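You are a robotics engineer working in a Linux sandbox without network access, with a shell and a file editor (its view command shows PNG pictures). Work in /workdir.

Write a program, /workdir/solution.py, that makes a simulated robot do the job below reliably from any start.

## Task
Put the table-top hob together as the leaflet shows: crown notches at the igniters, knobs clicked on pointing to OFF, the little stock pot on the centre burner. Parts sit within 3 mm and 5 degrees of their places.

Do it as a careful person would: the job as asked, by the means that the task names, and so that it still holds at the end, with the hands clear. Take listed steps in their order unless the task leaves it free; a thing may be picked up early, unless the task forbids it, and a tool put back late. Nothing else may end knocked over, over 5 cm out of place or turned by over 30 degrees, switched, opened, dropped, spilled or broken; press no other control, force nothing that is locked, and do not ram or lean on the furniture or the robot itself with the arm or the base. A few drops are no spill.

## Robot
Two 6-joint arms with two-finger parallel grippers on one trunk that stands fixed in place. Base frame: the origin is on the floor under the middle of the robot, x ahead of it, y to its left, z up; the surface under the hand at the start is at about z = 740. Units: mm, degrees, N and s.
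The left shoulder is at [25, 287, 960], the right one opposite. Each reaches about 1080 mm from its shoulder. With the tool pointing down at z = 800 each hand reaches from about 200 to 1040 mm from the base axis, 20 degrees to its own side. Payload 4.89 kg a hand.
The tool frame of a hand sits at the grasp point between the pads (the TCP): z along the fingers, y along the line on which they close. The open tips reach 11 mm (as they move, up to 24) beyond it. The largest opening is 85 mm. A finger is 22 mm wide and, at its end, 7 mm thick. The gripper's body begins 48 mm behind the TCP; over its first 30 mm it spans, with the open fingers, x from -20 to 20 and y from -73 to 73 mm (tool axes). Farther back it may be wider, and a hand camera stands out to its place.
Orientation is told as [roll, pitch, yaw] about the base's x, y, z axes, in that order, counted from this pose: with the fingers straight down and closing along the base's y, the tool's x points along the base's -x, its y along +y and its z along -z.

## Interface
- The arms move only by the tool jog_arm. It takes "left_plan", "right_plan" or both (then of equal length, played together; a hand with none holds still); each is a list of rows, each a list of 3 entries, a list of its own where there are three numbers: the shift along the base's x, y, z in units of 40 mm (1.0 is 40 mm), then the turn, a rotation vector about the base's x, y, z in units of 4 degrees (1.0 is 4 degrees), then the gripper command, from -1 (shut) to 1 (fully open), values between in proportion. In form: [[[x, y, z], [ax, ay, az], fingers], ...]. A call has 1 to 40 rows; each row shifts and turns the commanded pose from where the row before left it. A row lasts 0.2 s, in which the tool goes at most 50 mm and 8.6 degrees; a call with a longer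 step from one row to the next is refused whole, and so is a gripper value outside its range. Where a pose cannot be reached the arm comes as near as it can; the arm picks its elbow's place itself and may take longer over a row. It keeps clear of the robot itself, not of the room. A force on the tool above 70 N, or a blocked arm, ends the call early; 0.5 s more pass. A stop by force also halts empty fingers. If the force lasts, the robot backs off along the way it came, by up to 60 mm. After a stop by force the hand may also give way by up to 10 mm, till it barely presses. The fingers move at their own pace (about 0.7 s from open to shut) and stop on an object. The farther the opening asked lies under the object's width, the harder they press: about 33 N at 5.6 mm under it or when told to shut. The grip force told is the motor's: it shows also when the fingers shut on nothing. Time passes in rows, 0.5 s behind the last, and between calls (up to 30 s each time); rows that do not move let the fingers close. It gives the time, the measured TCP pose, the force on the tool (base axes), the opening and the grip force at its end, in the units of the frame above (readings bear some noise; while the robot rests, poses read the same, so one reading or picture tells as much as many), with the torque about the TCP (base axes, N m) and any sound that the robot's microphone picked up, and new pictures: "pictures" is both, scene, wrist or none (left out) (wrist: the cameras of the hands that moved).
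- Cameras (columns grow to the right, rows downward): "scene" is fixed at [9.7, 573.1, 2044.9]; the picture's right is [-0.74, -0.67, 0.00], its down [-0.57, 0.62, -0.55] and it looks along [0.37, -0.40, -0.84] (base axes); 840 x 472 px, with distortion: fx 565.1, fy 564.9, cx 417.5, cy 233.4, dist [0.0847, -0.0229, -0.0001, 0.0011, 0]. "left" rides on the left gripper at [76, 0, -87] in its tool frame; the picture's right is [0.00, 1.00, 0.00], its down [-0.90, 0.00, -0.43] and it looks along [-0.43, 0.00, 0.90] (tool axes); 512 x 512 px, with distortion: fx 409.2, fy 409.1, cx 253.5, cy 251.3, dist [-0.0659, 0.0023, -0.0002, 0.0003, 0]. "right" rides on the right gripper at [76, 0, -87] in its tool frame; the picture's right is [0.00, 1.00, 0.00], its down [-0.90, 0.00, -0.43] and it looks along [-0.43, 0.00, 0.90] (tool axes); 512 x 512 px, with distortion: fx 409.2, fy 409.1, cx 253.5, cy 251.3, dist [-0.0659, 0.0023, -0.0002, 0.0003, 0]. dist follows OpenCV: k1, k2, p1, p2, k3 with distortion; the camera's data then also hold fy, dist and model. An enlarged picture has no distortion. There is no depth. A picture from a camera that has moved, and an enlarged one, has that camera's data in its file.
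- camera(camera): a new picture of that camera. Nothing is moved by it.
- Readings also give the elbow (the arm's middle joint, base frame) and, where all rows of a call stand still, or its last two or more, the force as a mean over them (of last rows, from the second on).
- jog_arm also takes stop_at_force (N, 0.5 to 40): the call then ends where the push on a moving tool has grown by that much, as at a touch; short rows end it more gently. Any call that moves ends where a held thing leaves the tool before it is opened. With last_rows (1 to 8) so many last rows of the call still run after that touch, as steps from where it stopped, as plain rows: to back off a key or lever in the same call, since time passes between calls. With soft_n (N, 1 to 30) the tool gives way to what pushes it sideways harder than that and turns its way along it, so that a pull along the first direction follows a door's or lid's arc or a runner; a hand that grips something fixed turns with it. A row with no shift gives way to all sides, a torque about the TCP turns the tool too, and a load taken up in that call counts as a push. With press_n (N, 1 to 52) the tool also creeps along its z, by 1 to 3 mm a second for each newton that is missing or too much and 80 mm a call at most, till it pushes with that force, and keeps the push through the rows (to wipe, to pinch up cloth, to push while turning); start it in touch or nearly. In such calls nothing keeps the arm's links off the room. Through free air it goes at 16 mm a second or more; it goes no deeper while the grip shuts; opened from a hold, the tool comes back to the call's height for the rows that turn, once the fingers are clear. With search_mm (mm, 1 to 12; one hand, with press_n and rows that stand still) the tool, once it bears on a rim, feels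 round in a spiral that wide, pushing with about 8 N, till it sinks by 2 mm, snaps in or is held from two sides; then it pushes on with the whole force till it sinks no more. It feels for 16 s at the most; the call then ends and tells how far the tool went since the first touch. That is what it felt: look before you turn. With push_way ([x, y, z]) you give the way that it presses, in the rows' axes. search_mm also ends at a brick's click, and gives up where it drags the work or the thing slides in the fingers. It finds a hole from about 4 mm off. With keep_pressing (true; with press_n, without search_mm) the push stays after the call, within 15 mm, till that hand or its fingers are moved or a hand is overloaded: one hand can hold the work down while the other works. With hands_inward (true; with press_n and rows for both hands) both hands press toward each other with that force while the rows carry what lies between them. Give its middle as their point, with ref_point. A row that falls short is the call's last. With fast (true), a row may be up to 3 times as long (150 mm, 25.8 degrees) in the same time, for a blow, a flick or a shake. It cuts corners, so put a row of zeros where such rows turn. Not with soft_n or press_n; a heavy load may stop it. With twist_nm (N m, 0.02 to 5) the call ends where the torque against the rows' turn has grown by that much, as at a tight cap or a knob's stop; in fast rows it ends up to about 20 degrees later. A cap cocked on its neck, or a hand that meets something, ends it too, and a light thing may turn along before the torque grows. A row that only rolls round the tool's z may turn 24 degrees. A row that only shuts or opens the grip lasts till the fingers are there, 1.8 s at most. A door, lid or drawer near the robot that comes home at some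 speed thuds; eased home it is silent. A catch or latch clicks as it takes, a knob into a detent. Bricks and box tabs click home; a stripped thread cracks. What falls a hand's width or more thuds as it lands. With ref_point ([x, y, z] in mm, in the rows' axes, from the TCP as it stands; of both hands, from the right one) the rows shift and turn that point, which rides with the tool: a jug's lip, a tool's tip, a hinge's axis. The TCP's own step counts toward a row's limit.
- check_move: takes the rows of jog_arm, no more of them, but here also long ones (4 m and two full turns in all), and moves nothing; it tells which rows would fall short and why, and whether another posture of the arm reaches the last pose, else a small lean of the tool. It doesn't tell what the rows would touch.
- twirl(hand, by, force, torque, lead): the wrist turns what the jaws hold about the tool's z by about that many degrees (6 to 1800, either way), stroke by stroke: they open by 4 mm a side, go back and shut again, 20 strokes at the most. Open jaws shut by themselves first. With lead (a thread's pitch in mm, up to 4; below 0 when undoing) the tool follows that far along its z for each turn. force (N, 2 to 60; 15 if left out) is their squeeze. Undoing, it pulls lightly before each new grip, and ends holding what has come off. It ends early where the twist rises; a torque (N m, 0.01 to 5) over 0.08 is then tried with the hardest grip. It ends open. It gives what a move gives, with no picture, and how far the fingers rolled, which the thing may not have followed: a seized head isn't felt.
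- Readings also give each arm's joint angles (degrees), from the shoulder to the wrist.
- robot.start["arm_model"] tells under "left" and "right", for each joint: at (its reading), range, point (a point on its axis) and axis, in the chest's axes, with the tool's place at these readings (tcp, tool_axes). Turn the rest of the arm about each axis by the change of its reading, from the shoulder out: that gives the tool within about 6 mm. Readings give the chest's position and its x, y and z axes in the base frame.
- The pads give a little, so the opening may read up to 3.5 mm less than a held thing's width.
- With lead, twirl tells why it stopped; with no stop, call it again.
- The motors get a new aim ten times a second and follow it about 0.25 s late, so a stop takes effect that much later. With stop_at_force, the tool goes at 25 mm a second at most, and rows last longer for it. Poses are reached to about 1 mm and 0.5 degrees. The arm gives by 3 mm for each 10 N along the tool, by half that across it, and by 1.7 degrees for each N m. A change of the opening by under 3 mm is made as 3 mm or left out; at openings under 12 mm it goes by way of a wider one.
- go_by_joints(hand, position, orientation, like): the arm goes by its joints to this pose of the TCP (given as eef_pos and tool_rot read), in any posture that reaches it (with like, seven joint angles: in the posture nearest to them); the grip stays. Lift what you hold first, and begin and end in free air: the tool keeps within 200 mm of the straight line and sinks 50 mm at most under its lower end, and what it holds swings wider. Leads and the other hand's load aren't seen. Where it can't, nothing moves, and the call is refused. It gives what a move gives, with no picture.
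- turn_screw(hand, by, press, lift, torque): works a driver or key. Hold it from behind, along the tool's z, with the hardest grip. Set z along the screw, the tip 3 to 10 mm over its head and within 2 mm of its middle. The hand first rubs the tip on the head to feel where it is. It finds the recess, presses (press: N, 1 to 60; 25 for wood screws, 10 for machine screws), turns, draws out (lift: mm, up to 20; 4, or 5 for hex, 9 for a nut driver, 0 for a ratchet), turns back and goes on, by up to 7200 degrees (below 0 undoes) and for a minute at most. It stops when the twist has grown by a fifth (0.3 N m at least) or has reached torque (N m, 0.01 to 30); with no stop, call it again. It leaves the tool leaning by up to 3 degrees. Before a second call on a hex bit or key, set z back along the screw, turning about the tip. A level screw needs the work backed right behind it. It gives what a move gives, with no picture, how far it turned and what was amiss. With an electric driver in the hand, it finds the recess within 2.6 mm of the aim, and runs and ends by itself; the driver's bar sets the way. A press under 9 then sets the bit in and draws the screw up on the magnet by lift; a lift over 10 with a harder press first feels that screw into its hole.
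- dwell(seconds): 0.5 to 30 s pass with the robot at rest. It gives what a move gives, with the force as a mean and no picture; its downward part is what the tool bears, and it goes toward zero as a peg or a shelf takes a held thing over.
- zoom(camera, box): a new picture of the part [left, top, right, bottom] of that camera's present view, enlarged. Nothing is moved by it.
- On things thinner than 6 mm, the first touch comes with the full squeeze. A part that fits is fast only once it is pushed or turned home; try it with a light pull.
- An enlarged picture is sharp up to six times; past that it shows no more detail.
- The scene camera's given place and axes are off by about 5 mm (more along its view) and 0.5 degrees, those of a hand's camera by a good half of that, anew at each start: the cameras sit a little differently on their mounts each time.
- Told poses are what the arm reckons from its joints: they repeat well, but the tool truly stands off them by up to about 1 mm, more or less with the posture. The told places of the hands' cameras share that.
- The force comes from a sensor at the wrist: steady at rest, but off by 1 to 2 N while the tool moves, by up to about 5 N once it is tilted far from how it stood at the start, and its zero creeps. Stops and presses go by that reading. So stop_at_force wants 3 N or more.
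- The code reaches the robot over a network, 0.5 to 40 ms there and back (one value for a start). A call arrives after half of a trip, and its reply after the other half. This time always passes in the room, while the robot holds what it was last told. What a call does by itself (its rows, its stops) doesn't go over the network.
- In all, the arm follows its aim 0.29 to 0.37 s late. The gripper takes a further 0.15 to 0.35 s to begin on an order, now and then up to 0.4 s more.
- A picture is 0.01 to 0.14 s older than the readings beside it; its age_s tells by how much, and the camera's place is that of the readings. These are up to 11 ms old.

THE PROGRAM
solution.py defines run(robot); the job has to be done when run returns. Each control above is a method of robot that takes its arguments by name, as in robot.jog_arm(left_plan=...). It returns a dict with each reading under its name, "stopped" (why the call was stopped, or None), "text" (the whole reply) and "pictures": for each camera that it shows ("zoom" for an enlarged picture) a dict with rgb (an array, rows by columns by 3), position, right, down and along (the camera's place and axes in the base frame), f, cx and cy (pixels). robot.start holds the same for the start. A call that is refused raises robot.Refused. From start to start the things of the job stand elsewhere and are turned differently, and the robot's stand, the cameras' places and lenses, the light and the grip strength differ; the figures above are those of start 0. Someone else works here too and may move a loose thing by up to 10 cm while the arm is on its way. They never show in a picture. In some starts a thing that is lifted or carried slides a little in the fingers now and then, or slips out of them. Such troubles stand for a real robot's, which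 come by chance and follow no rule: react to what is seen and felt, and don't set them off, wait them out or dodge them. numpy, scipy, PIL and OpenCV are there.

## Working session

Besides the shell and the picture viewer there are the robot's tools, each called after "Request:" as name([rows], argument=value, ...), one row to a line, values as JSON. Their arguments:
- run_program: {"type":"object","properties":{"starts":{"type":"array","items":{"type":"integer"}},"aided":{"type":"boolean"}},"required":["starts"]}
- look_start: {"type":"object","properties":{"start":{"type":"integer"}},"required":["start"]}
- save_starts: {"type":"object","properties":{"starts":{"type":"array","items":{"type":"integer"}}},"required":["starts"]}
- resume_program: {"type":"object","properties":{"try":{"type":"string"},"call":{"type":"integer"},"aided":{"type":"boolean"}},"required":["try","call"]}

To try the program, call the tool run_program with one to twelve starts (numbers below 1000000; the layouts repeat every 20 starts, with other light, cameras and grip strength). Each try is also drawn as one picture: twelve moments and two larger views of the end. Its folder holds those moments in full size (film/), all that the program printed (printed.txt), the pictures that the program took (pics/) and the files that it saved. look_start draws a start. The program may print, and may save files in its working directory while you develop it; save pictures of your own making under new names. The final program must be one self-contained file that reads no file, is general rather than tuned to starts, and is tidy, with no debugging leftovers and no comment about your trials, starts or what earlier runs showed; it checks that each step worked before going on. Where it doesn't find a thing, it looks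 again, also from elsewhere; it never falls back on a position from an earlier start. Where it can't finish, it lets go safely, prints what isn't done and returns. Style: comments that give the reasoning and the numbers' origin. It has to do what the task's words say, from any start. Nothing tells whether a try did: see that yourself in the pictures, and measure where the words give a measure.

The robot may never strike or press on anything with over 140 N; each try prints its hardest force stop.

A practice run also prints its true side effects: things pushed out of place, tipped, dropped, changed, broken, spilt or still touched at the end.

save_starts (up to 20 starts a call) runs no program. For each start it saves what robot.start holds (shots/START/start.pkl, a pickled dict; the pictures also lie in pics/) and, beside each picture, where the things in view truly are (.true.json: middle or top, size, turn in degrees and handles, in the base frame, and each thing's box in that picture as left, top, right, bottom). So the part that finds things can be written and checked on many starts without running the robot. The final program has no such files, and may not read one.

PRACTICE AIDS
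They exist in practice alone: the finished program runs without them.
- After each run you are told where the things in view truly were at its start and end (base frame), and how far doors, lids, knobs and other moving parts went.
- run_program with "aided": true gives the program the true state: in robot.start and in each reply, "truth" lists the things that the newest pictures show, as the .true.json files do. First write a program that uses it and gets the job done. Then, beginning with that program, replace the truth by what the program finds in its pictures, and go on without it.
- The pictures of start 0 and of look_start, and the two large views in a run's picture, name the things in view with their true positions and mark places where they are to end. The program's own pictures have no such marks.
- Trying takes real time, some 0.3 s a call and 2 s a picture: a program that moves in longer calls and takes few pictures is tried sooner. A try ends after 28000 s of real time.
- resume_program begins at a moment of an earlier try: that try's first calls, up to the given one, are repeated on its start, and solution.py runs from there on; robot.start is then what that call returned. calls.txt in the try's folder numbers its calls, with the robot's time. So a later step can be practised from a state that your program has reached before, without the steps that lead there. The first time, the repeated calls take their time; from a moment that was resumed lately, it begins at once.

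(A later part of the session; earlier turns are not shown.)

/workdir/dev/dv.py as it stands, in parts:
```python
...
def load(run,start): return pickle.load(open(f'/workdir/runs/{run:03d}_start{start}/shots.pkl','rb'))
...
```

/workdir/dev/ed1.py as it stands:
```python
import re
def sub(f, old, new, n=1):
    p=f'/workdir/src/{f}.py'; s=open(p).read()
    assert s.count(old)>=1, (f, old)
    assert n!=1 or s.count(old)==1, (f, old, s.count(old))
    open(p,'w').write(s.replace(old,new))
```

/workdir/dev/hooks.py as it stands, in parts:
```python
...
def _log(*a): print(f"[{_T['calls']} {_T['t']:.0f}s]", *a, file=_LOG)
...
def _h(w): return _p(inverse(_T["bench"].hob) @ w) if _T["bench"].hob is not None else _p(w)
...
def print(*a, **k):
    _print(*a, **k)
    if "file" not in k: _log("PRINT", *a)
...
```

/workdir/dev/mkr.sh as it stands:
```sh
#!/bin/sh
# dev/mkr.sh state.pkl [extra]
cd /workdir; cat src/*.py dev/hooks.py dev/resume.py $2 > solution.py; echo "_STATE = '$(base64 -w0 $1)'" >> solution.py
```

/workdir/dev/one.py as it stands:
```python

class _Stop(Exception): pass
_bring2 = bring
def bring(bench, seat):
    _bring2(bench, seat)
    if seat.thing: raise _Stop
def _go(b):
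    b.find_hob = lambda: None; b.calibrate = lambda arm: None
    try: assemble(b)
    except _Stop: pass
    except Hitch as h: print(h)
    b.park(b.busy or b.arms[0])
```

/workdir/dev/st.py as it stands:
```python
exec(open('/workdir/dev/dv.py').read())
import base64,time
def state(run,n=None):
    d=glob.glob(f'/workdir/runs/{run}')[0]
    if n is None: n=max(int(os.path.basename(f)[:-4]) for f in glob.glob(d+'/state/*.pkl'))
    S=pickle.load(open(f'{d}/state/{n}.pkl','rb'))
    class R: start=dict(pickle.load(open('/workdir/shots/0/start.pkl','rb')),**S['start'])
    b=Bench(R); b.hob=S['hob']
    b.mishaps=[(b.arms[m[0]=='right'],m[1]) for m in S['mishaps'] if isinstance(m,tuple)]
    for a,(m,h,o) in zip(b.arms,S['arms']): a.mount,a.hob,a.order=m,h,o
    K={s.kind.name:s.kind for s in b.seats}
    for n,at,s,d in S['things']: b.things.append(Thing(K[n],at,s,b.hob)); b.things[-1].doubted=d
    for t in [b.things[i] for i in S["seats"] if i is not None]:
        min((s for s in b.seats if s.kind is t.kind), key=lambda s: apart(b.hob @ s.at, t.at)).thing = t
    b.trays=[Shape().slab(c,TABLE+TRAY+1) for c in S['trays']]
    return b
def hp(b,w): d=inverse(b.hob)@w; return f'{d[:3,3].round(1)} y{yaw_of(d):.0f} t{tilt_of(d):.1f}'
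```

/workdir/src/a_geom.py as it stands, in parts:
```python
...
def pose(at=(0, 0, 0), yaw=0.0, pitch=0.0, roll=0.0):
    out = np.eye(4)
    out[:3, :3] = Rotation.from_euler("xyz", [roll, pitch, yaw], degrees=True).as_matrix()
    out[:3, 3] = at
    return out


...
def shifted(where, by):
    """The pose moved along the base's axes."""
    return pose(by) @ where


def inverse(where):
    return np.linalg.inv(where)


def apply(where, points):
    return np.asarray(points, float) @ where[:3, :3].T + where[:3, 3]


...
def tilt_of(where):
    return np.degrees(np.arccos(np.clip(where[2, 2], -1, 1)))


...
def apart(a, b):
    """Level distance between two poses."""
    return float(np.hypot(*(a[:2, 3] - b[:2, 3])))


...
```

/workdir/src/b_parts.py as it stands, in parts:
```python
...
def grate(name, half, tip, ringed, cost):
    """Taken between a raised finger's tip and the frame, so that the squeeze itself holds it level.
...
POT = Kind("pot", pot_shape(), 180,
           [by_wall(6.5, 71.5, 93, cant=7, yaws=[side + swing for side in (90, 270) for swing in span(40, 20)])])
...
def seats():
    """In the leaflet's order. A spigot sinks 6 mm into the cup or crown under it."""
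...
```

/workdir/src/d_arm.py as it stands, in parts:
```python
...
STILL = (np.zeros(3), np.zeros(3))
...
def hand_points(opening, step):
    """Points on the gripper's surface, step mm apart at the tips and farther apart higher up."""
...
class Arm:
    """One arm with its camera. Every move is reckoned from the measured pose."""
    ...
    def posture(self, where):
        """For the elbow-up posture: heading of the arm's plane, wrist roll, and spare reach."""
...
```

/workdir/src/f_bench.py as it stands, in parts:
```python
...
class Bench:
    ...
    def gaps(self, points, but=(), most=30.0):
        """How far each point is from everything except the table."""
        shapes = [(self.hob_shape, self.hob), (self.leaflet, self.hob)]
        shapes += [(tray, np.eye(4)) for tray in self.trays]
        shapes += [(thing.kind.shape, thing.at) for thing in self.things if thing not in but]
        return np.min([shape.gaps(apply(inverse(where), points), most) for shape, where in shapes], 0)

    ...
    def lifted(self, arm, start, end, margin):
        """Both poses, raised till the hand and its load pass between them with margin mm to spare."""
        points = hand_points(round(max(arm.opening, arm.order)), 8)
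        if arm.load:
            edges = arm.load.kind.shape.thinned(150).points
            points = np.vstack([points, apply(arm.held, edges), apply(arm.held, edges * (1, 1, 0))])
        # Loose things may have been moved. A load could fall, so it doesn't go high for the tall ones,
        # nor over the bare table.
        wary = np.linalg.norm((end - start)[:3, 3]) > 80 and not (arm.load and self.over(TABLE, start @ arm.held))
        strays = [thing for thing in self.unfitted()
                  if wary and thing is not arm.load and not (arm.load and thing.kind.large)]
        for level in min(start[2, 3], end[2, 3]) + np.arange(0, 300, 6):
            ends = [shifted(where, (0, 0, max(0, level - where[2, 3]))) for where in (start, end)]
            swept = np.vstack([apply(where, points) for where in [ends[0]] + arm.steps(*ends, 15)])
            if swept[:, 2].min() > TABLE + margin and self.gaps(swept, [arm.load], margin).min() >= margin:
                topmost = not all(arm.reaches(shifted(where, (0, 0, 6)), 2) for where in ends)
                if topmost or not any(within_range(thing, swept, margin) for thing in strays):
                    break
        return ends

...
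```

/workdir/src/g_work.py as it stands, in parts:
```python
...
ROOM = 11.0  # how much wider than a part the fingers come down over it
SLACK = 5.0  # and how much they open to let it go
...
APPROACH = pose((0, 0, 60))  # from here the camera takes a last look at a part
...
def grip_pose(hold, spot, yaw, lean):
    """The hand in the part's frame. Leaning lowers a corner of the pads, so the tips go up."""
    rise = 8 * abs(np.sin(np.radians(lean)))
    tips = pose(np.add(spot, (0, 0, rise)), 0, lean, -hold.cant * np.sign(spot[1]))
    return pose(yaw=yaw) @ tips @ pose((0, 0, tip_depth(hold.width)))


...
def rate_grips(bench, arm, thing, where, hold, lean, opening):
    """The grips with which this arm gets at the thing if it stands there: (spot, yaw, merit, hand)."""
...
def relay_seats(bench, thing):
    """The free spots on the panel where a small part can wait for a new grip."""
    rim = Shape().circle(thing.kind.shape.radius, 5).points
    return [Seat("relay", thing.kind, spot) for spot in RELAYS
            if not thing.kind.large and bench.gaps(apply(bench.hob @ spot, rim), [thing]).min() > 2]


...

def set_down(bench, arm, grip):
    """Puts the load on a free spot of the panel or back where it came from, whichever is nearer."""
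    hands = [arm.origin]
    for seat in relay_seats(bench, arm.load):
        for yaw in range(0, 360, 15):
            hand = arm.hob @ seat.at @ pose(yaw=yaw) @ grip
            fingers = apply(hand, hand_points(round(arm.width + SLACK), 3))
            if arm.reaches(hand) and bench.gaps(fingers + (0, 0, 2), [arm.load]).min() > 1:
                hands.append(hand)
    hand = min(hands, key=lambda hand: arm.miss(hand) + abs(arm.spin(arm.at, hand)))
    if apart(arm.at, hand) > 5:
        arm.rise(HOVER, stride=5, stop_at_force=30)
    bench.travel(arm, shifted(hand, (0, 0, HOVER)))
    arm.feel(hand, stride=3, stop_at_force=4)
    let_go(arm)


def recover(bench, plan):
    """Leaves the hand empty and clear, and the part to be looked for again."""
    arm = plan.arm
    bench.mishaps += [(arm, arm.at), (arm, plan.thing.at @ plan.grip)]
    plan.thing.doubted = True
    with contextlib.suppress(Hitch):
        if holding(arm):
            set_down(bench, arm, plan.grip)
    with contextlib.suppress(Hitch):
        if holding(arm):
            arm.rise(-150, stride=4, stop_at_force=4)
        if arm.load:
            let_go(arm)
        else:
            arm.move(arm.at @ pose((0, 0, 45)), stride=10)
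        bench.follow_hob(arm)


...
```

```bash
cd /workdir; cat > /tmp/lean.py <<'E'
exec(open('/workdir/dev/st.py').read())
b=state('039_start175',908)
pot=[t for t in b.things if t.kind is POT][0]; print(hp(b,pot.at), pot.at[:3,2].round(2), (inverse(b.hob)@pot.at)[:3,2].round(2))
hold=POT.holds[0]; seat=b.seats[-1]
for arm in b.arms:
  for lean in (0,-10,10,-20,20,-30,30):
    g=rate_grips(b,arm,pot,pot.at,hold,lean,ROOM); p=rate_grips(b,arm,pot,arm.hob@seat.at,hold,lean,SLACK)
    print(arm.side,lean,'pick',[(s[1],y,round(m),round(tilt_of(h))) for s,y,m,h in g]); print('      put',[(s[1],y,round(m)) for s,y,m,h in p])
E
python3 /tmp/lean.py
```

```text
[ 159.9 -115.4  -21.7] y-126 t30.0 [0.5  0.   0.86] [0.5  0.   0.87]
left 0 pick []
      put [(71.5, np.int64(50), 8), (71.5, np.int64(70), 9), (71.5, np.int64(90), 9), (71.5, np.int64(110), 9), (71.5, np.int64(130), 8), (71.5, np.int64(230), 9), (71.5, np.int64(270), 9), (71.5, np.int64(290), 9), (71.5, np.int64(310), 10), (-71.5, np.int64(50), 9), (-71.5, np.int64(90), 9), (-71.5, np.int64(110), 9), (-71.5, np.int64(130), 8), (-71.5, np.int64(230), 8), (-71.5, np.int64(250), 9), (-71.5, np.int64(270), 9), (-71.5, np.int64(290), 9), (-71.5, np.int64(310), 10)]
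left -10 pick []
      put [(71.5, np.int64(50), 8), (71.5, np.int64(70), 9), (71.5, np.int64(90), 9), (71.5, np.int64(110), 8), (71.5, np.int64(130), 8), (71.5, np.int64(250), 9), (71.5, np.int64(270), 9), (71.5, np.int64(290), 9), (71.5, np.int64(310), 10), (-71.5, np.int64(50), 9), (-71.5, np.int64(130), 8), (-71.5, np.int64(230), 8), (-71.5, np.int64(250), 9), (-71.5, np.int64(270), 9), (-71.5, np.int64(290), 9), (-71.5, np.int64(310), 10)]
left 10 pick []
      put [(71.5, np.int64(50), 8), (71.5, np.int64(70), 9), (71.5, np.int64(90), 9), (71.5, np.int64(110), 9), (71.5, np.int64(130), 8), (71.5, np.int64(230), 9), (71.5, np.int64(310), 10), (-71.5, np.int64(70), 9), (-71.5, np.int64(90), 9), (-71.5, np.int64(110), 9), (-71.5, np.int64(130), 8), (-71.5, np.int64(230), 8), (-71.5, np.int64(250), 9), (-71.5, np.int64(270), 9), (-71.5, np.int64(290), 10), (-71.5, np.int64(310), 10)]
left -20 pick []
      put [(71.5, np.int64(50), 8), (71.5, np.int64(70), 9), (71.5, np.int64(90), 9), (71.5, np.int64(110), 8), (71.5, np.int64(130), 8), (71.5, np.int64(250), 9), (71.5, np.int64(270), 9), (71.5, np.int64(290), 9), (71.5, np.int64(310), 9), (-71.5, np.int64(50), 9), (-71.5, np.int64(230), 8), (-71.5, np.int64(250), 9), (-71.5, np.int64(270), 9), (-71.5, np.int64(290), 9), (-71.5, np.int64(310), 10)]
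left 20 pick []
      put [(71.5, np.int64(50), 8), (71.5, np.int64(70), 9), (71.5, np.int64(90), 9), (71.5, np.int64(110), 9), (71.5, np.int64(130), 8), (71.5, np.int64(230), 9), (-71.5, np.int64(70), 9), (-71.5, np.int64(90), 9), (-71.5, np.int64(110), 9), (-71.5, np.int64(130), 7), (-71.5, np.int64(230), 8), (-71.5, np.int64(250), 9), (-71.5, np.int64(270), 9), (-71.5, np.int64(290), 10), (-71.5, np.int64(310), 10)]
left -30 pick []
      put [(71.5, np.int64(50), 9), (71.5, np.int64(70), 9), (71.5, np.int64(90), 9), (71.5, np.int64(110), 8), (71.5, np.int64(250), 9), (71.5, np.int64(270), 9), (71.5, np.int64(290), 9), (71.5, np.int64(310), 9), (-71.5, np.int64(50), 9), (-71.5, np.int64(230), 8), (-71.5, np.int64(250), 9), (-71.5, np.int64(270), 9), (-71.5, np.int64(290), 9), (-71.5, np.int64(310), 10)]
left 30 pick []
      put [(71.5, np.int64(50), 8), (71.5, np.int64(70), 9), (71.5, np.int64(90), 9), (71.5, np.int64(110), 9), (71.5, np.int64(130), 8), (71.5, np.int64(230), 9), (-71.5, np.int64(70), 9), (-71.5, np.int64(90), 9), (-71.5, np.int64(110), 9), (-71.5, np.int64(130), 7), (-71.5, np.int64(230), 9), (-71.5, np.int64(250), 9), (-71.5, np.int64(270), 9), (-71.5, np.int64(290), 10)]
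right 0 pick []
      put [(71.5, np.int64(50), 7), (71.5, np.int64(70), 7), (71.5, np.int64(90), 8), (71.5, np.int64(110), 9), (71.5, np.int64(130), 9), (-71.5, np.int64(250), 7), (-71.5, np.int64(270), 8), (-71.5, np.int64(290), 9), (-71.5, np.int64(310), 9)]
right -10 pick []
      put [(71.5, np.int64(50), 7), (71.5, np.int64(70), 7), (71.5, np.int64(90), 8), (71.5, np.int64(110), 9), (71.5, np.int64(130), 9), (-71.5, np.int64(50), 10), (-71.5, np.int64(70), 9), (-71.5, np.int64(250), 7), (-71.5, np.int64(270), 8), (-71.5, np.int64(290), 9), (-71.5, np.int64(310), 9)]
right 10 pick []
      put [(71.5, np.int64(70), 7), (71.5, np.int64(90), 8), (71.5, np.int64(110), 9), (71.5, np.int64(130), 9), (71.5, np.int64(230), 8), (71.5, np.int64(250), 9), (-71.5, np.int64(250), 7), (-71.5, np.int64(270), 8), (-71.5, np.int64(290), 9), (-71.5, np.int64(310), 9)]
right -20 pick []
      put [(71.5, np.int64(50), 7), (71.5, np.int64(70), 7), (71.5, np.int64(90), 8), (71.5, np.int64(110), 9), (71.5, np.int64(130), 9), (-71.5, np.int64(50), 10), (-71.5, np.int64(70), 9), (-71.5, np.int64(90), 9), (-71.5, np.int64(270), 8), (-71.5, np.int64(290), 9), (-71.5, np.int64(310), 9)]
right 20 pick []
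      put [(71.5, np.int64(90), 8), (71.5, np.int64(110), 9), (71.5, np.int64(130), 9), (71.5, np.int64(230), 8), (71.5, np.int64(250), 9), (71.5, np.int64(270), 9), (-71.5, np.int64(250), 7), (-71.5, np.int64(270), 8), (-71.5, np.int64(290), 9), (-71.5, np.int64(310), 9)]
right -30 pick []
      put [(71.5, np.int64(50), 7), (71.5, np.int64(70), 7), (71.5, np.int64(90), 9), (71.5, np.int64(110), 9), (71.5, np.int64(130), 9), (-71.5, np.int64(50), 10), (-71.5, np.int64(70), 9), (-71.5, np.int64(90), 9), (-71.5, np.int64(270), 8), (-71.5, np.int64(290), 9), (-71.5, np.int64(310), 9)]
right 30 pick []
      put [(71.5, np.int64(90), 8), (71.5, np.int64(110), 9), (71.5, np.int64(130), 9), (71.5, np.int64(230), 8), (71.5, np.int64(250), 9), (71.5, np.int64(270), 9), (-71.5, np.int64(250), 7), (-71.5, np.int64(270), 9), (-71.5, np.int64(290), 9), (-71.5, np.int64(310), 9)]
```

```bash
cd /workdir; cat > /tmp/lean.py <<'E'
exec(open('/workdir/dev/st.py').read())
b=state('039_start175',908)
pot=[t for t in b.things if t.kind is POT][0]; print(pot.at[:3,3], b.hob[:3,3])
hold=POT.holds[0]; seat=b.seats[-1]
for arm in b.arms:
  for lean in (-30,0,30):
    for spot,yaw in itertools.product(hold.spots,hold.yaws):
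      hand=pot.at@grip_pose(hold,spot,yaw,lean)
      if tilt_of(hand)<25:
        way=[hand, shifted(hand,(0,0,130)), shifted(hand@APPROACH,(0,0,20))]
        cloud = apply(hand, np.vstack([hand_points(round(hold.width + extra), 3) for extra in (0, ROOM)]))
        print(arm.side,lean,spot[1],yaw,round(tilt_of(hand)),[np.round(arm.posture(w)[1:]) for w in way], b.gaps(cloud,[pot],1.0).min())
E
python3 /tmp/lean.py
```

```text
[847.14 -45.95 780.08] [687.56  69.82 802.18]
left -30 71.5 90 25 [array([-22., -45.]), array([-22., -74.]), array([-24., -61.])] 1.0
left -30 71.5 110 15 [array([ -2., -13.]), array([ -2., -46.]), array([ -3., -28.])] 1.0
left -30 71.5 130 5 [array([19., -0.]), array([ 19., -37.]), array([ 19., -18.])] 1.0
left -30 -71.5 70 21 [array([-30.,  -5.]), array([-30., -43.]), array([-32., -22.])] 1.0
left -30 -71.5 90 11 [array([ -9., -26.]), array([ -9., -63.]), array([-10., -42.])] 1.0
left -30 -71.5 110 1 [array([ 11., -64.]), array([ 11., -99.]), array([ 11., -82.])] 1.0
left -30 -71.5 130 9 [array([  30., -112.]), array([  30., -145.]), array([  31., -136.])] 1.0
left 0 71.5 230 23 [array([ 123., -114.]), array([ 123., -153.]), array([ 123., -155.])] 1.0
left 0 71.5 250 25 [array([ 144., -141.]), array([ 144., -178.]), array([ 144., -183.])] 1.0
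left 0 -71.5 50 23 [array([ -57., -114.]), array([ -57., -153.]), array([ -57., -155.])] 1.0
left 0 -71.5 70 25 [array([ -36., -141.]), array([ -36., -178.]), array([ -36., -183.])] 1.0
left 30 71.5 250 21 [array([150.,  -5.]), array([150., -43.]), array([148., -22.])] 1.0
left 30 71.5 270 11 [array([171., -26.]), array([171., -63.]), array([170., -42.])] 1.0
left 30 71.5 290 1 [array([-169.,  -64.]), array([-169.,  -99.]), array([-169.,  -82.])] 1.0
left 30 71.5 310 9 [array([-150., -112.]), array([-150., -145.]), array([-149., -136.])] 1.0
left 30 -71.5 270 25 [array([158., -45.]), array([158., -74.]), array([156., -61.])] 1.0
left 30 -71.5 290 15 [array([178., -13.]), array([178., -46.]), array([177., -28.])] 1.0
left 30 -71.5 310 5 [array([-161.,   -0.]), array([-161.,  -37.]), array([-161.,  -18.])] 1.0
right -30 71.5 90 25 [array([ -58., -150.]), array([ -58., -179.]), array([ -59., -184.])] 1.0
right -30 71.5 110 15 [array([-38., -96.]), array([ -38., -128.]), array([ -39., -124.])] 1.0
right -30 71.5 130 5 [array([-18., -46.]), array([-18., -81.]), array([-18., -68.])] 1.0
right -30 -71.5 70 21 [array([-70., -19.]), array([-70., -60.]), array([-71., -56.])] 1.0
right -30 -71.5 90 11 [array([-48.,  17.]), array([-48., -24.]), array([-48., -12.])] 1.0
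right -30 -71.5 110 1 [array([-26.,  33.]), array([-26.,  -7.]), array([-26.,  11.])] 1.0
right -30 -71.5 130 9 [array([-5., 27.]), array([-5., -9.]), array([-5.,  9.])] 1.0
right 0 71.5 230 23 [array([ 91., -55.]), array([ 91., -96.]), array([ 92., -98.])] 1.0
right 0 71.5 250 25 [array([113., -54.]), array([113., -95.]), array([114., -97.])] 1.0
right 0 -71.5 50 23 [array([-89., -55.]), array([-89., -96.]), array([-88., -98.])] 1.0
right 0 -71.5 70 25 [array([-67., -54.]), array([-67., -95.]), array([-66., -97.])] 1.0
right 30 71.5 250 21 [array([110., -19.]), array([110., -60.]), array([109., -56.])] 1.0
right 30 71.5 270 11 [array([132.,  17.]), array([132., -24.]), array([132., -12.])] 1.0
right 30 71.5 290 1 [array([154.,  33.]), array([154.,  -7.]), array([154.,  11.])] 1.0
right 30 71.5 310 9 [array([175.,  27.]), array([175.,  -9.]), array([175.,   9.])] 1.0
right 30 -71.5 270 25 [array([ 122., -150.]), array([ 122., -179.]), array([ 121., -184.])] 1.0
right 30 -71.5 290 15 [array([142., -96.]), array([ 142., -128.]), array([ 141., -124.])] 1.0
right 30 -71.5 310 5 [array([162., -46.]), array([162., -81.]), array([162., -68.])] 1.0
```

```bash
cd /workdir; python3 - <<'E'
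exec(open('dev/ed1.py').read())
sub('g_work','''def set_down(bench, arm, grip):
    """Puts the load on a free spot of the panel or back where it came from, whichever is nearer."""
    hands = [arm.origin]
    for seat in relay_seats(bench, arm.load):
        for yaw in range(0, 360, 15):
            hand = arm.hob @ seat.at @ pose(yaw=yaw) @ grip
''','''def set_down(bench, plan):
    """Puts the load on the nearest safe place: where it came from, the panel or, for the pot, its grate."""
    arm = plan.arm
    hands = [arm.origin]
    if arm.load.kind is POT:
        hands.append(arm.hob @ plan.seat.at @ pose(yaw=plan.turn) @ plan.grip)
    for seat in relay_seats(bench, arm.load):
        for yaw in range(0, 360, 15):
            hand = arm.hob @ seat.at @ pose(yaw=yaw) @ plan.grip
''')
sub('g_work','set_down(bench, arm, plan.grip)','set_down(bench, plan)')
sub('f_bench','''            points = np.vstack([points, apply(arm.held, edges), apply(arm.held, edges * (1, 1, 0))])
''','''            # After a mishap a large part may hang lower than reckoned: the fingers reach up to 33 mm down it.
            foot = edges * (1, 1, 0) - (0, 0, 25 * (arm.load.doubted and arm.load.kind.large))
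            points = np.vstack([points, apply(arm.held, edges), apply(arm.held, foot)])
''')
E
cat > dev/potdrop.py <<'E'


# ======== development: opens the fingers once while the pot is lowered, then shuts them again
_jog3 = Arm.jog
_DONE = []
def _pj(self, rows, **o):
    who = [f.name for f in traceback.extract_stack()]
    if self.load is not None and self.load.kind is POT and not _DONE and "put" in who and "travel" not in who and apart(self.at @ self.held, self.hob @ pose((0, 0, 45))) < 22:
        _DONE.append(1)
        order, self.order = self.order, self.opening + 9
        _jog3(self, [STILL] * 2); self.order = order
        _log("INJECTED", _h(self.at @ self.held))
        _jog3(self, [STILL] * 2)
    return _jog3(self, rows, **o)
Arm.jog = _pj
E
cat dev/one.py dev/potdrop.py > /tmp/x.py; sh dev/mkr.sh runs/039_start175/state/869.pkl /tmp/x.py; awk 'length>120' src/*.py; sed -n 865,872p runs/039_start175/calls.txt | cut -c1-150
```

```text
865 2001.4 s jog_arm
866 2003.7 s jog_arm
867 2003.7 s zoom
868 2009.0 s jog_arm
869 2009.0 s zoom
870 2015.1 s jog_arm
871 2015.2 s zoom
872 2018.5 s jog_arm
```

Request:
resume_program(try="039_start175", call=869)

```text
start 175: the program ran to its end; ended at 2205 s after 53 calls; force stops 0; side effects: none; picture: runs/040_start175/film.png
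truly, at the start (base frame, mm): table-top hob middle [655.0, 70.0, 781.0], turned -90.0 degrees; small burner crown middle [710.0, -357.0, 758.0], turned -20.0 degrees; small burner cover middle [587.0, -330.0, 755.0], turned -138.0 degrees; medium burner crown middle [710.0, -263.0, 758.0], turned 140.0 degrees; medium burner cover middle [795.0, -357.0, 755.0], turned -90.0 degrees; big burner crown middle [552.0, 450.0, 758.0], turned -144.0 degrees; ring burner cover middle [713.0, 440.0, 755.0], turned -90.0 degrees; inner burner crown middle [807.0, 485.0, 758.0], turned -90.0 degrees; inner burner cover middle [913.0, 435.0, 746.0], turned 6.0 degrees; side grate middle [925.0, 267.0, 771.0], turned -90.0 degrees; ringed centre grate middle [925.0, -105.0, 771.0], turned -90.0 degrees; side grate middle [925.0, 92.0, 771.0], turned -90.0 degrees; knob bezel middle [830.0, -479.0, 744.0], turned 156.0 degrees; knob bezel middle [536.0, -461.0, 744.0], turned 27.0 degrees; knob bezel middle [758.0, -487.0, 744.0], turned 90.0 degrees; little stock pot middle [957.0, -347.0, 803.0], turned -88.0 degrees
truly, at the end (base frame, mm): table-top hob middle [655.0, 70.0, 781.0], turned -90.0 degrees; medium burner crown middle [688.0, -97.0, 816.0], turned -90.0 degrees; medium burner cover middle [688.0, -97.0, 826.0], turned -31.0 degrees; big burner crown middle [688.0, 71.0, 816.0], turned -90.0 degrees; ring burner cover middle [688.0, 70.0, 826.0], turned -90.0 degrees; inner burner crown middle [688.0, 70.0, 821.0], turned -104.0 degrees; side grate middle [689.0, 238.0, 825.0], turned -90.0 degrees; ringed centre grate middle [689.0, 69.0, 825.0], turned -90.0 degrees; side grate middle [687.0, -97.0, 825.0], turned -90.0 degrees; knob bezel middle [543.0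, 237.0, 807.0], turned 171.0 degrees; knob bezel middle [544.0, -97.0, 807.0], turned 22.0 degrees; knob bezel middle [543.0, 70.0, 807.0], turned 105.0 degrees; little stock pot middle [688.0, 70.0, 911.0], turned -90.0 degrees; brass control knob middle [543.0, 237.0, 827.0], turned -89.0 degrees; brass control knob middle [543.0, 70.0, 827.0], turned -90.0 degrees; brass control knob middle [543.0, -97.0, 827.0], turned -90.0 degrees
pot: stopped in row 4 (right hand): the force on the tool changed by as much as was asked; the commanded pose now lies on the row's line, as far along as the tool got
```

```bash
cd /workdir; grep -v "^\[[0-9]* [0-9]*s\]   \(cand\|refine\)" runs/040_start175/log.txt | cut -c1-200 | head -70; python3 - <<'E'
import json,glob
for f in sorted(glob.glob('/workdir/shots/*/pics/*scene*.true.json'))[:20]:
    d=json.load(open(f)); d=d if isinstance(d,list) else d.get('things',d)
    print(f.split('/')[3],[(t.get('name')[:12],t.get('turn',t.get('turned'))) for t in d if 'crown' in t.get('name','')])
E
```

```text
[0 0s] PLAN pot -> pot right [ 269.84 -416.07  -63.1 ] y1.8 t0.2 grip [-57.04  47.86 117.07] y50.0 t7.0 turn 0 merit 19.2 cpu 1.0
[2 2014s]   fit take [2] [ 269.77 -416.15  -62.87] y1.6 t0.2 d [-0.07 -0.08  0.23] [-0.1 -0.1 -0.3] s0.74
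[3 2018s]   jog right 13 {'stop_at_force': 6} [ 209.95 -368.57   68.12] y51.9 t7.5 F [-0.1, -0.1, 0.6] w 17.9 g 0.1 []
[4 2020s]   jog right 7 {'stop_at_force': 6} [ 210.6  -369.46   53.23] y51.4 t7.5 F [0.1, 0.2, 1.1] w 17.9 g 0.1 []
[5 2021s]   jog right 2 {} [ 210.4  -369.26   53.52] y51.5 t6.7 F [0.5, 0.4, 1.8] w 6.7 g 36.4 []
[7 2023s]   fit <genexpr> [7] [ 267.93 -418.04  -32.12] y1.3 t1.0 d [-2.67 -0.32  0.67] [-0.2  1.  -0.2] s0.50
[7 2023s]   fit <genexpr> [7] [ 267.8  -419.8   -33.66] y0.3 t2.0 d [-0.8   0.55  0.05] [ 0.4  0.3 -1.5] s0.55
[7 2023s]   held [  -2.    -59.81 -123.54] y-50.3 t7.2 moved [-1.96  1.75  0.88] [ 0.6  0.9 -0.3]
[9 2033s]   fit <genexpr> [9] [-1.56 -0.   73.94] y0.7 t0.4 d [-1.01 -0.14  1.53] [0.1 0.2 0.5] s0.75
[9 2033s]   fit <genexpr> [9] [-1.13 -0.23 72.46] y-0.5 t1.2 d [-0.19 -0.28 -1.92] [-1.3  0.2 -0.9] s0.90
[9 2033s]   held [  -2.66  -59.61 -123.46] y-52.1 t6.4 moved [-0.66  0.21  0.08] [-0.7 -0.6 -1.8]
[11 2037s]   jog right 2 {} [-56.2   46.31 190.1 ] y51.6 t6.5 F [-0.3, 0.5, 0.4] w 15.7 g 0.1 []
[11 2037s] INJECTED [-0.55 -1.32 74.18] y-0.4 t0.2
[12 2038s]   jog right 2 {} [-56.2   46.31 189.1 ] y51.7 t6.8 F [-0.8, 1.4, 0.3] w 5.1 g 36.0 []
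[13 2040s]   jog right 5 {'stop_at_force': 6} [-56.3   46.51 189.  ] y51.8 t7.0 F [-1.1, 0.5, 0.7] w 5.1 g 34.9 ["stopped in row 4 (right hand): the force on the tool changed by as much as was asked; 
[15 2043s]   jog right 6 {'stop_at_force': 10} [-57.22  47.51 196.  ] y50.2 t6.8 F [-0.4, 0.2, 0.7] w 0.0 g 30.0 ["stopped in row 6 (right hand): the force on the tool changed by as much as was asked;
[16 2044s]   jog right 2 {} [-56.92  47.31 195.2 ] y50.2 t6.8 F [-0.3, 0.0, 0.9] w 6.1 g 0.0 []
[19 2054s]   jog right 19 {'stop_at_force': 10} [-180.53  -23.32  176.08] y9.8 t19.7 F [-0.3, -0.4, 1.7] w 85.1 g 0.1 []
[22 2062s]   jog right 14 {'stop_at_force': 10} [ -59.45 -199.3   197.39] y85.1 t9.3 F [0.1, 0.1, 0.7] w 85.1 g 0.1 []
[23 2062s]   fit follow_hob [20, 23] [-0.16  0.58  0.  ] y-0.1 t0.0 d [-0.15 -1.42 -0.  ] [-0.  -0.  -0.1] s0.57
[23 2062s] FOLLOW right [-0.  0.  0.] y0.0 t0.0
[23 2062s] PRINT pot: stopped in row 4 (right hand): the force on the tool changed by as much as was asked; the commanded pose now lies on the row's line, as far along as the tool got
[23 2062s] SURVEY [ -2.  -1. 143.] (150.0, 420, 0) ['pot']
[33 2091s]   FOUND pot [ 0.46 -2.68 45.81] y174.5 t0.2 s0.72
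[33 2091s] RESULT pot [ 0.96 -3.1   0.44] y174.3 t0.1 s0.72 it sits off its place
[33 2091s] PLAN pot -> pot left [ 0.46 -2.68 45.81] y174.5 t0.2 grip [ 57.04  47.86 117.07] y130.0 t7.0 turn 180 merit 19.3 cpu 1.4
[35 2159s]   fit take [35] [ 0.34 -2.89 45.73] y174.5 t0.2 d [ 0.1   0.22 -0.09] [-0.1 -0.  -0. ] s0.85
[36 2162s]   jog left 13 {'stop_at_force': 6} [-62.99 -46.99 177.7 ] y-55.5 t7.1 F [0.2, 0.8, 0.4] w 17.3 g 0.0 []
[37 2165s]   jog left 7 {'stop_at_force': 6} [-61.45 -43.97 162.11] y-55.4 t7.3 F [0.6, 1.0, 0.6] w 17.3 g 0.0 []
[38 2166s]   jog left 2 {} [-61.55 -43.97 162.21] y-55.3 t6.8 F [0.8, 1.2, 0.3] w 6.4 g 37.4 []
[40 2168s]   fit <genexpr> [40] [-2.02 -2.36 75.52] y175.5 t0.4 d [ 2.31 -0.67  0.6 ] [ 0.1 -0.4  1.1] s0.41
[40 2168s]   fit <genexpr> [40] [-3.51  0.57 74.46] y173.9 t0.2 d [0.29 1.22 0.57] [ 0.1  0.1 -0.5] s0.89
[40 2168s]   held [  -4.72   59.1  -124.75] y-125.9 t6.6 moved [-5.26 -0.94 -0.32] [0.  0.4 4.3]
[42 2170s]   fit <genexpr> [42] [-0.25  0.61 74.67] y179.8 t0.4 d [0.24 0.06 0.23] [ 0.  -0.  -0.3] s0.90
[42 2170s]   fit <genexpr> [42] [-0.25  0.61 74.67] y179.8 t0.4 d [0.24 0.06 0.23] [ 0.  -0.  -0.3] s0.90
[42 2170s]   held [  -4.81   58.89 -124.5 ] y-125.9 t6.6 moved [-0.09 -0.2   0.25] [-0.   0.   0.1]
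[44 2174s]   jog left 5 {'stop_at_force': 6} [-57.1  -46.38 181.82] y-54.1 t6.7 F [0.8, 1.2, -6.6] w 6.4 g 36.9 []
[45 2176s]   jog left 5 {'stop_at_force': 6} [-57.48 -46.18 173.72] y-53.6 t6.9 F [0.2, 1.0, -6.9] w 6.4 g 36.6 []
[45 2176s]   goal [-57.24 -45.84 162.14] y-54.0 t6.7 now off [-0.21 -0.33 11.58] [ 0.1 -0.1  0.4]
[46 2178s]   jog left 11 {'stop_at_force': 7} [-57.44 -45.77 162.22] y-54.0 t6.9 F [0.8, 0.7, -5.3] w 6.4 g 36.9 ["stopped in row 11 (left hand): the force on the tool changed by as much as was asked;
[46 2178s]   SUNK pot off [-0.21  0.07  0.08] [ 0.  -0.2 -0. ]
[47 2180s]   jog left 2 {} [-57.34 -45.77 162.32] y-54.1 t6.9 F [0.8, 0.7, 0.2] w 12.0 g 0.1 []
[52 2192s] RESULT pot [0.2  0.17 0.43] y-179.8 t0.1 s0.76 None
0 [('small burner', None), ('medium burne', None), ('big burner c', None), ('inner burner', None)]
1 [('small burner', None), ('medium burne', None), ('big burner c', None), ('inner burner', None)]
10 [('small burner', None), ('medium burne', None), ('big burner c', None), ('inner burner', None)]
11 [('small burner', None), ('medium burne', None), ('big burner c', None), ('inner burner', None)]
12 [('small burner', None), ('medium burne', None), ('big burner c', None), ('inner burner', None)]
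13 [('small burner', None), ('medium burne', None), ('big burner c', None), ('inner burner', None)]
14 [('small burner', None), ('medium burne', None), ('big burner c', None), ('inner burner', None)]
15 [('small burner', None), ('medium burne', None), ('big burner c', None), ('inner burner', None)]
16 [('small burner', None), ('medium burne', None), ('big burner c', None), ('inner burner', None)]
17 [('small burner', None), ('medium burne', None), ('big burner c', None), ('inner burner', None)]
18 [('small burner', None), ('medium burne', None), ('big burner c', None), ('inner burner', None)]
19 [('small burner', None), ('medium burne', None), ('big burner c', None), ('inner burner', None)]
2 [('small burner', None), ('medium burne', None), ('big burner c', None), ('inner burner', None)]
3 [('small burner', None), ('medium burne', None), ('big burner c', None), ('inner burner', None)]
4 [('small burner', None), ('medium burne', None), ('big burner c', None), ('inner burner', None)]
5 [('small burner', None), ('medium burne', None), ('big burner c', None), ('inner burner', None)]
6 [('small burner', None), ('medium burne', None), ('big burner c', None), ('inner burner', None)]
7 [('small burner', None), ('medium burne', None), ('big burner c', None), ('inner burner', None)]
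8 [('small burner', None), ('medium burne', None), ('big burner c', None), ('inner burner', None)]
9 [('small burner', None), ('medium burne', None), ('big burner c', None), ('inner burner', None)]
```

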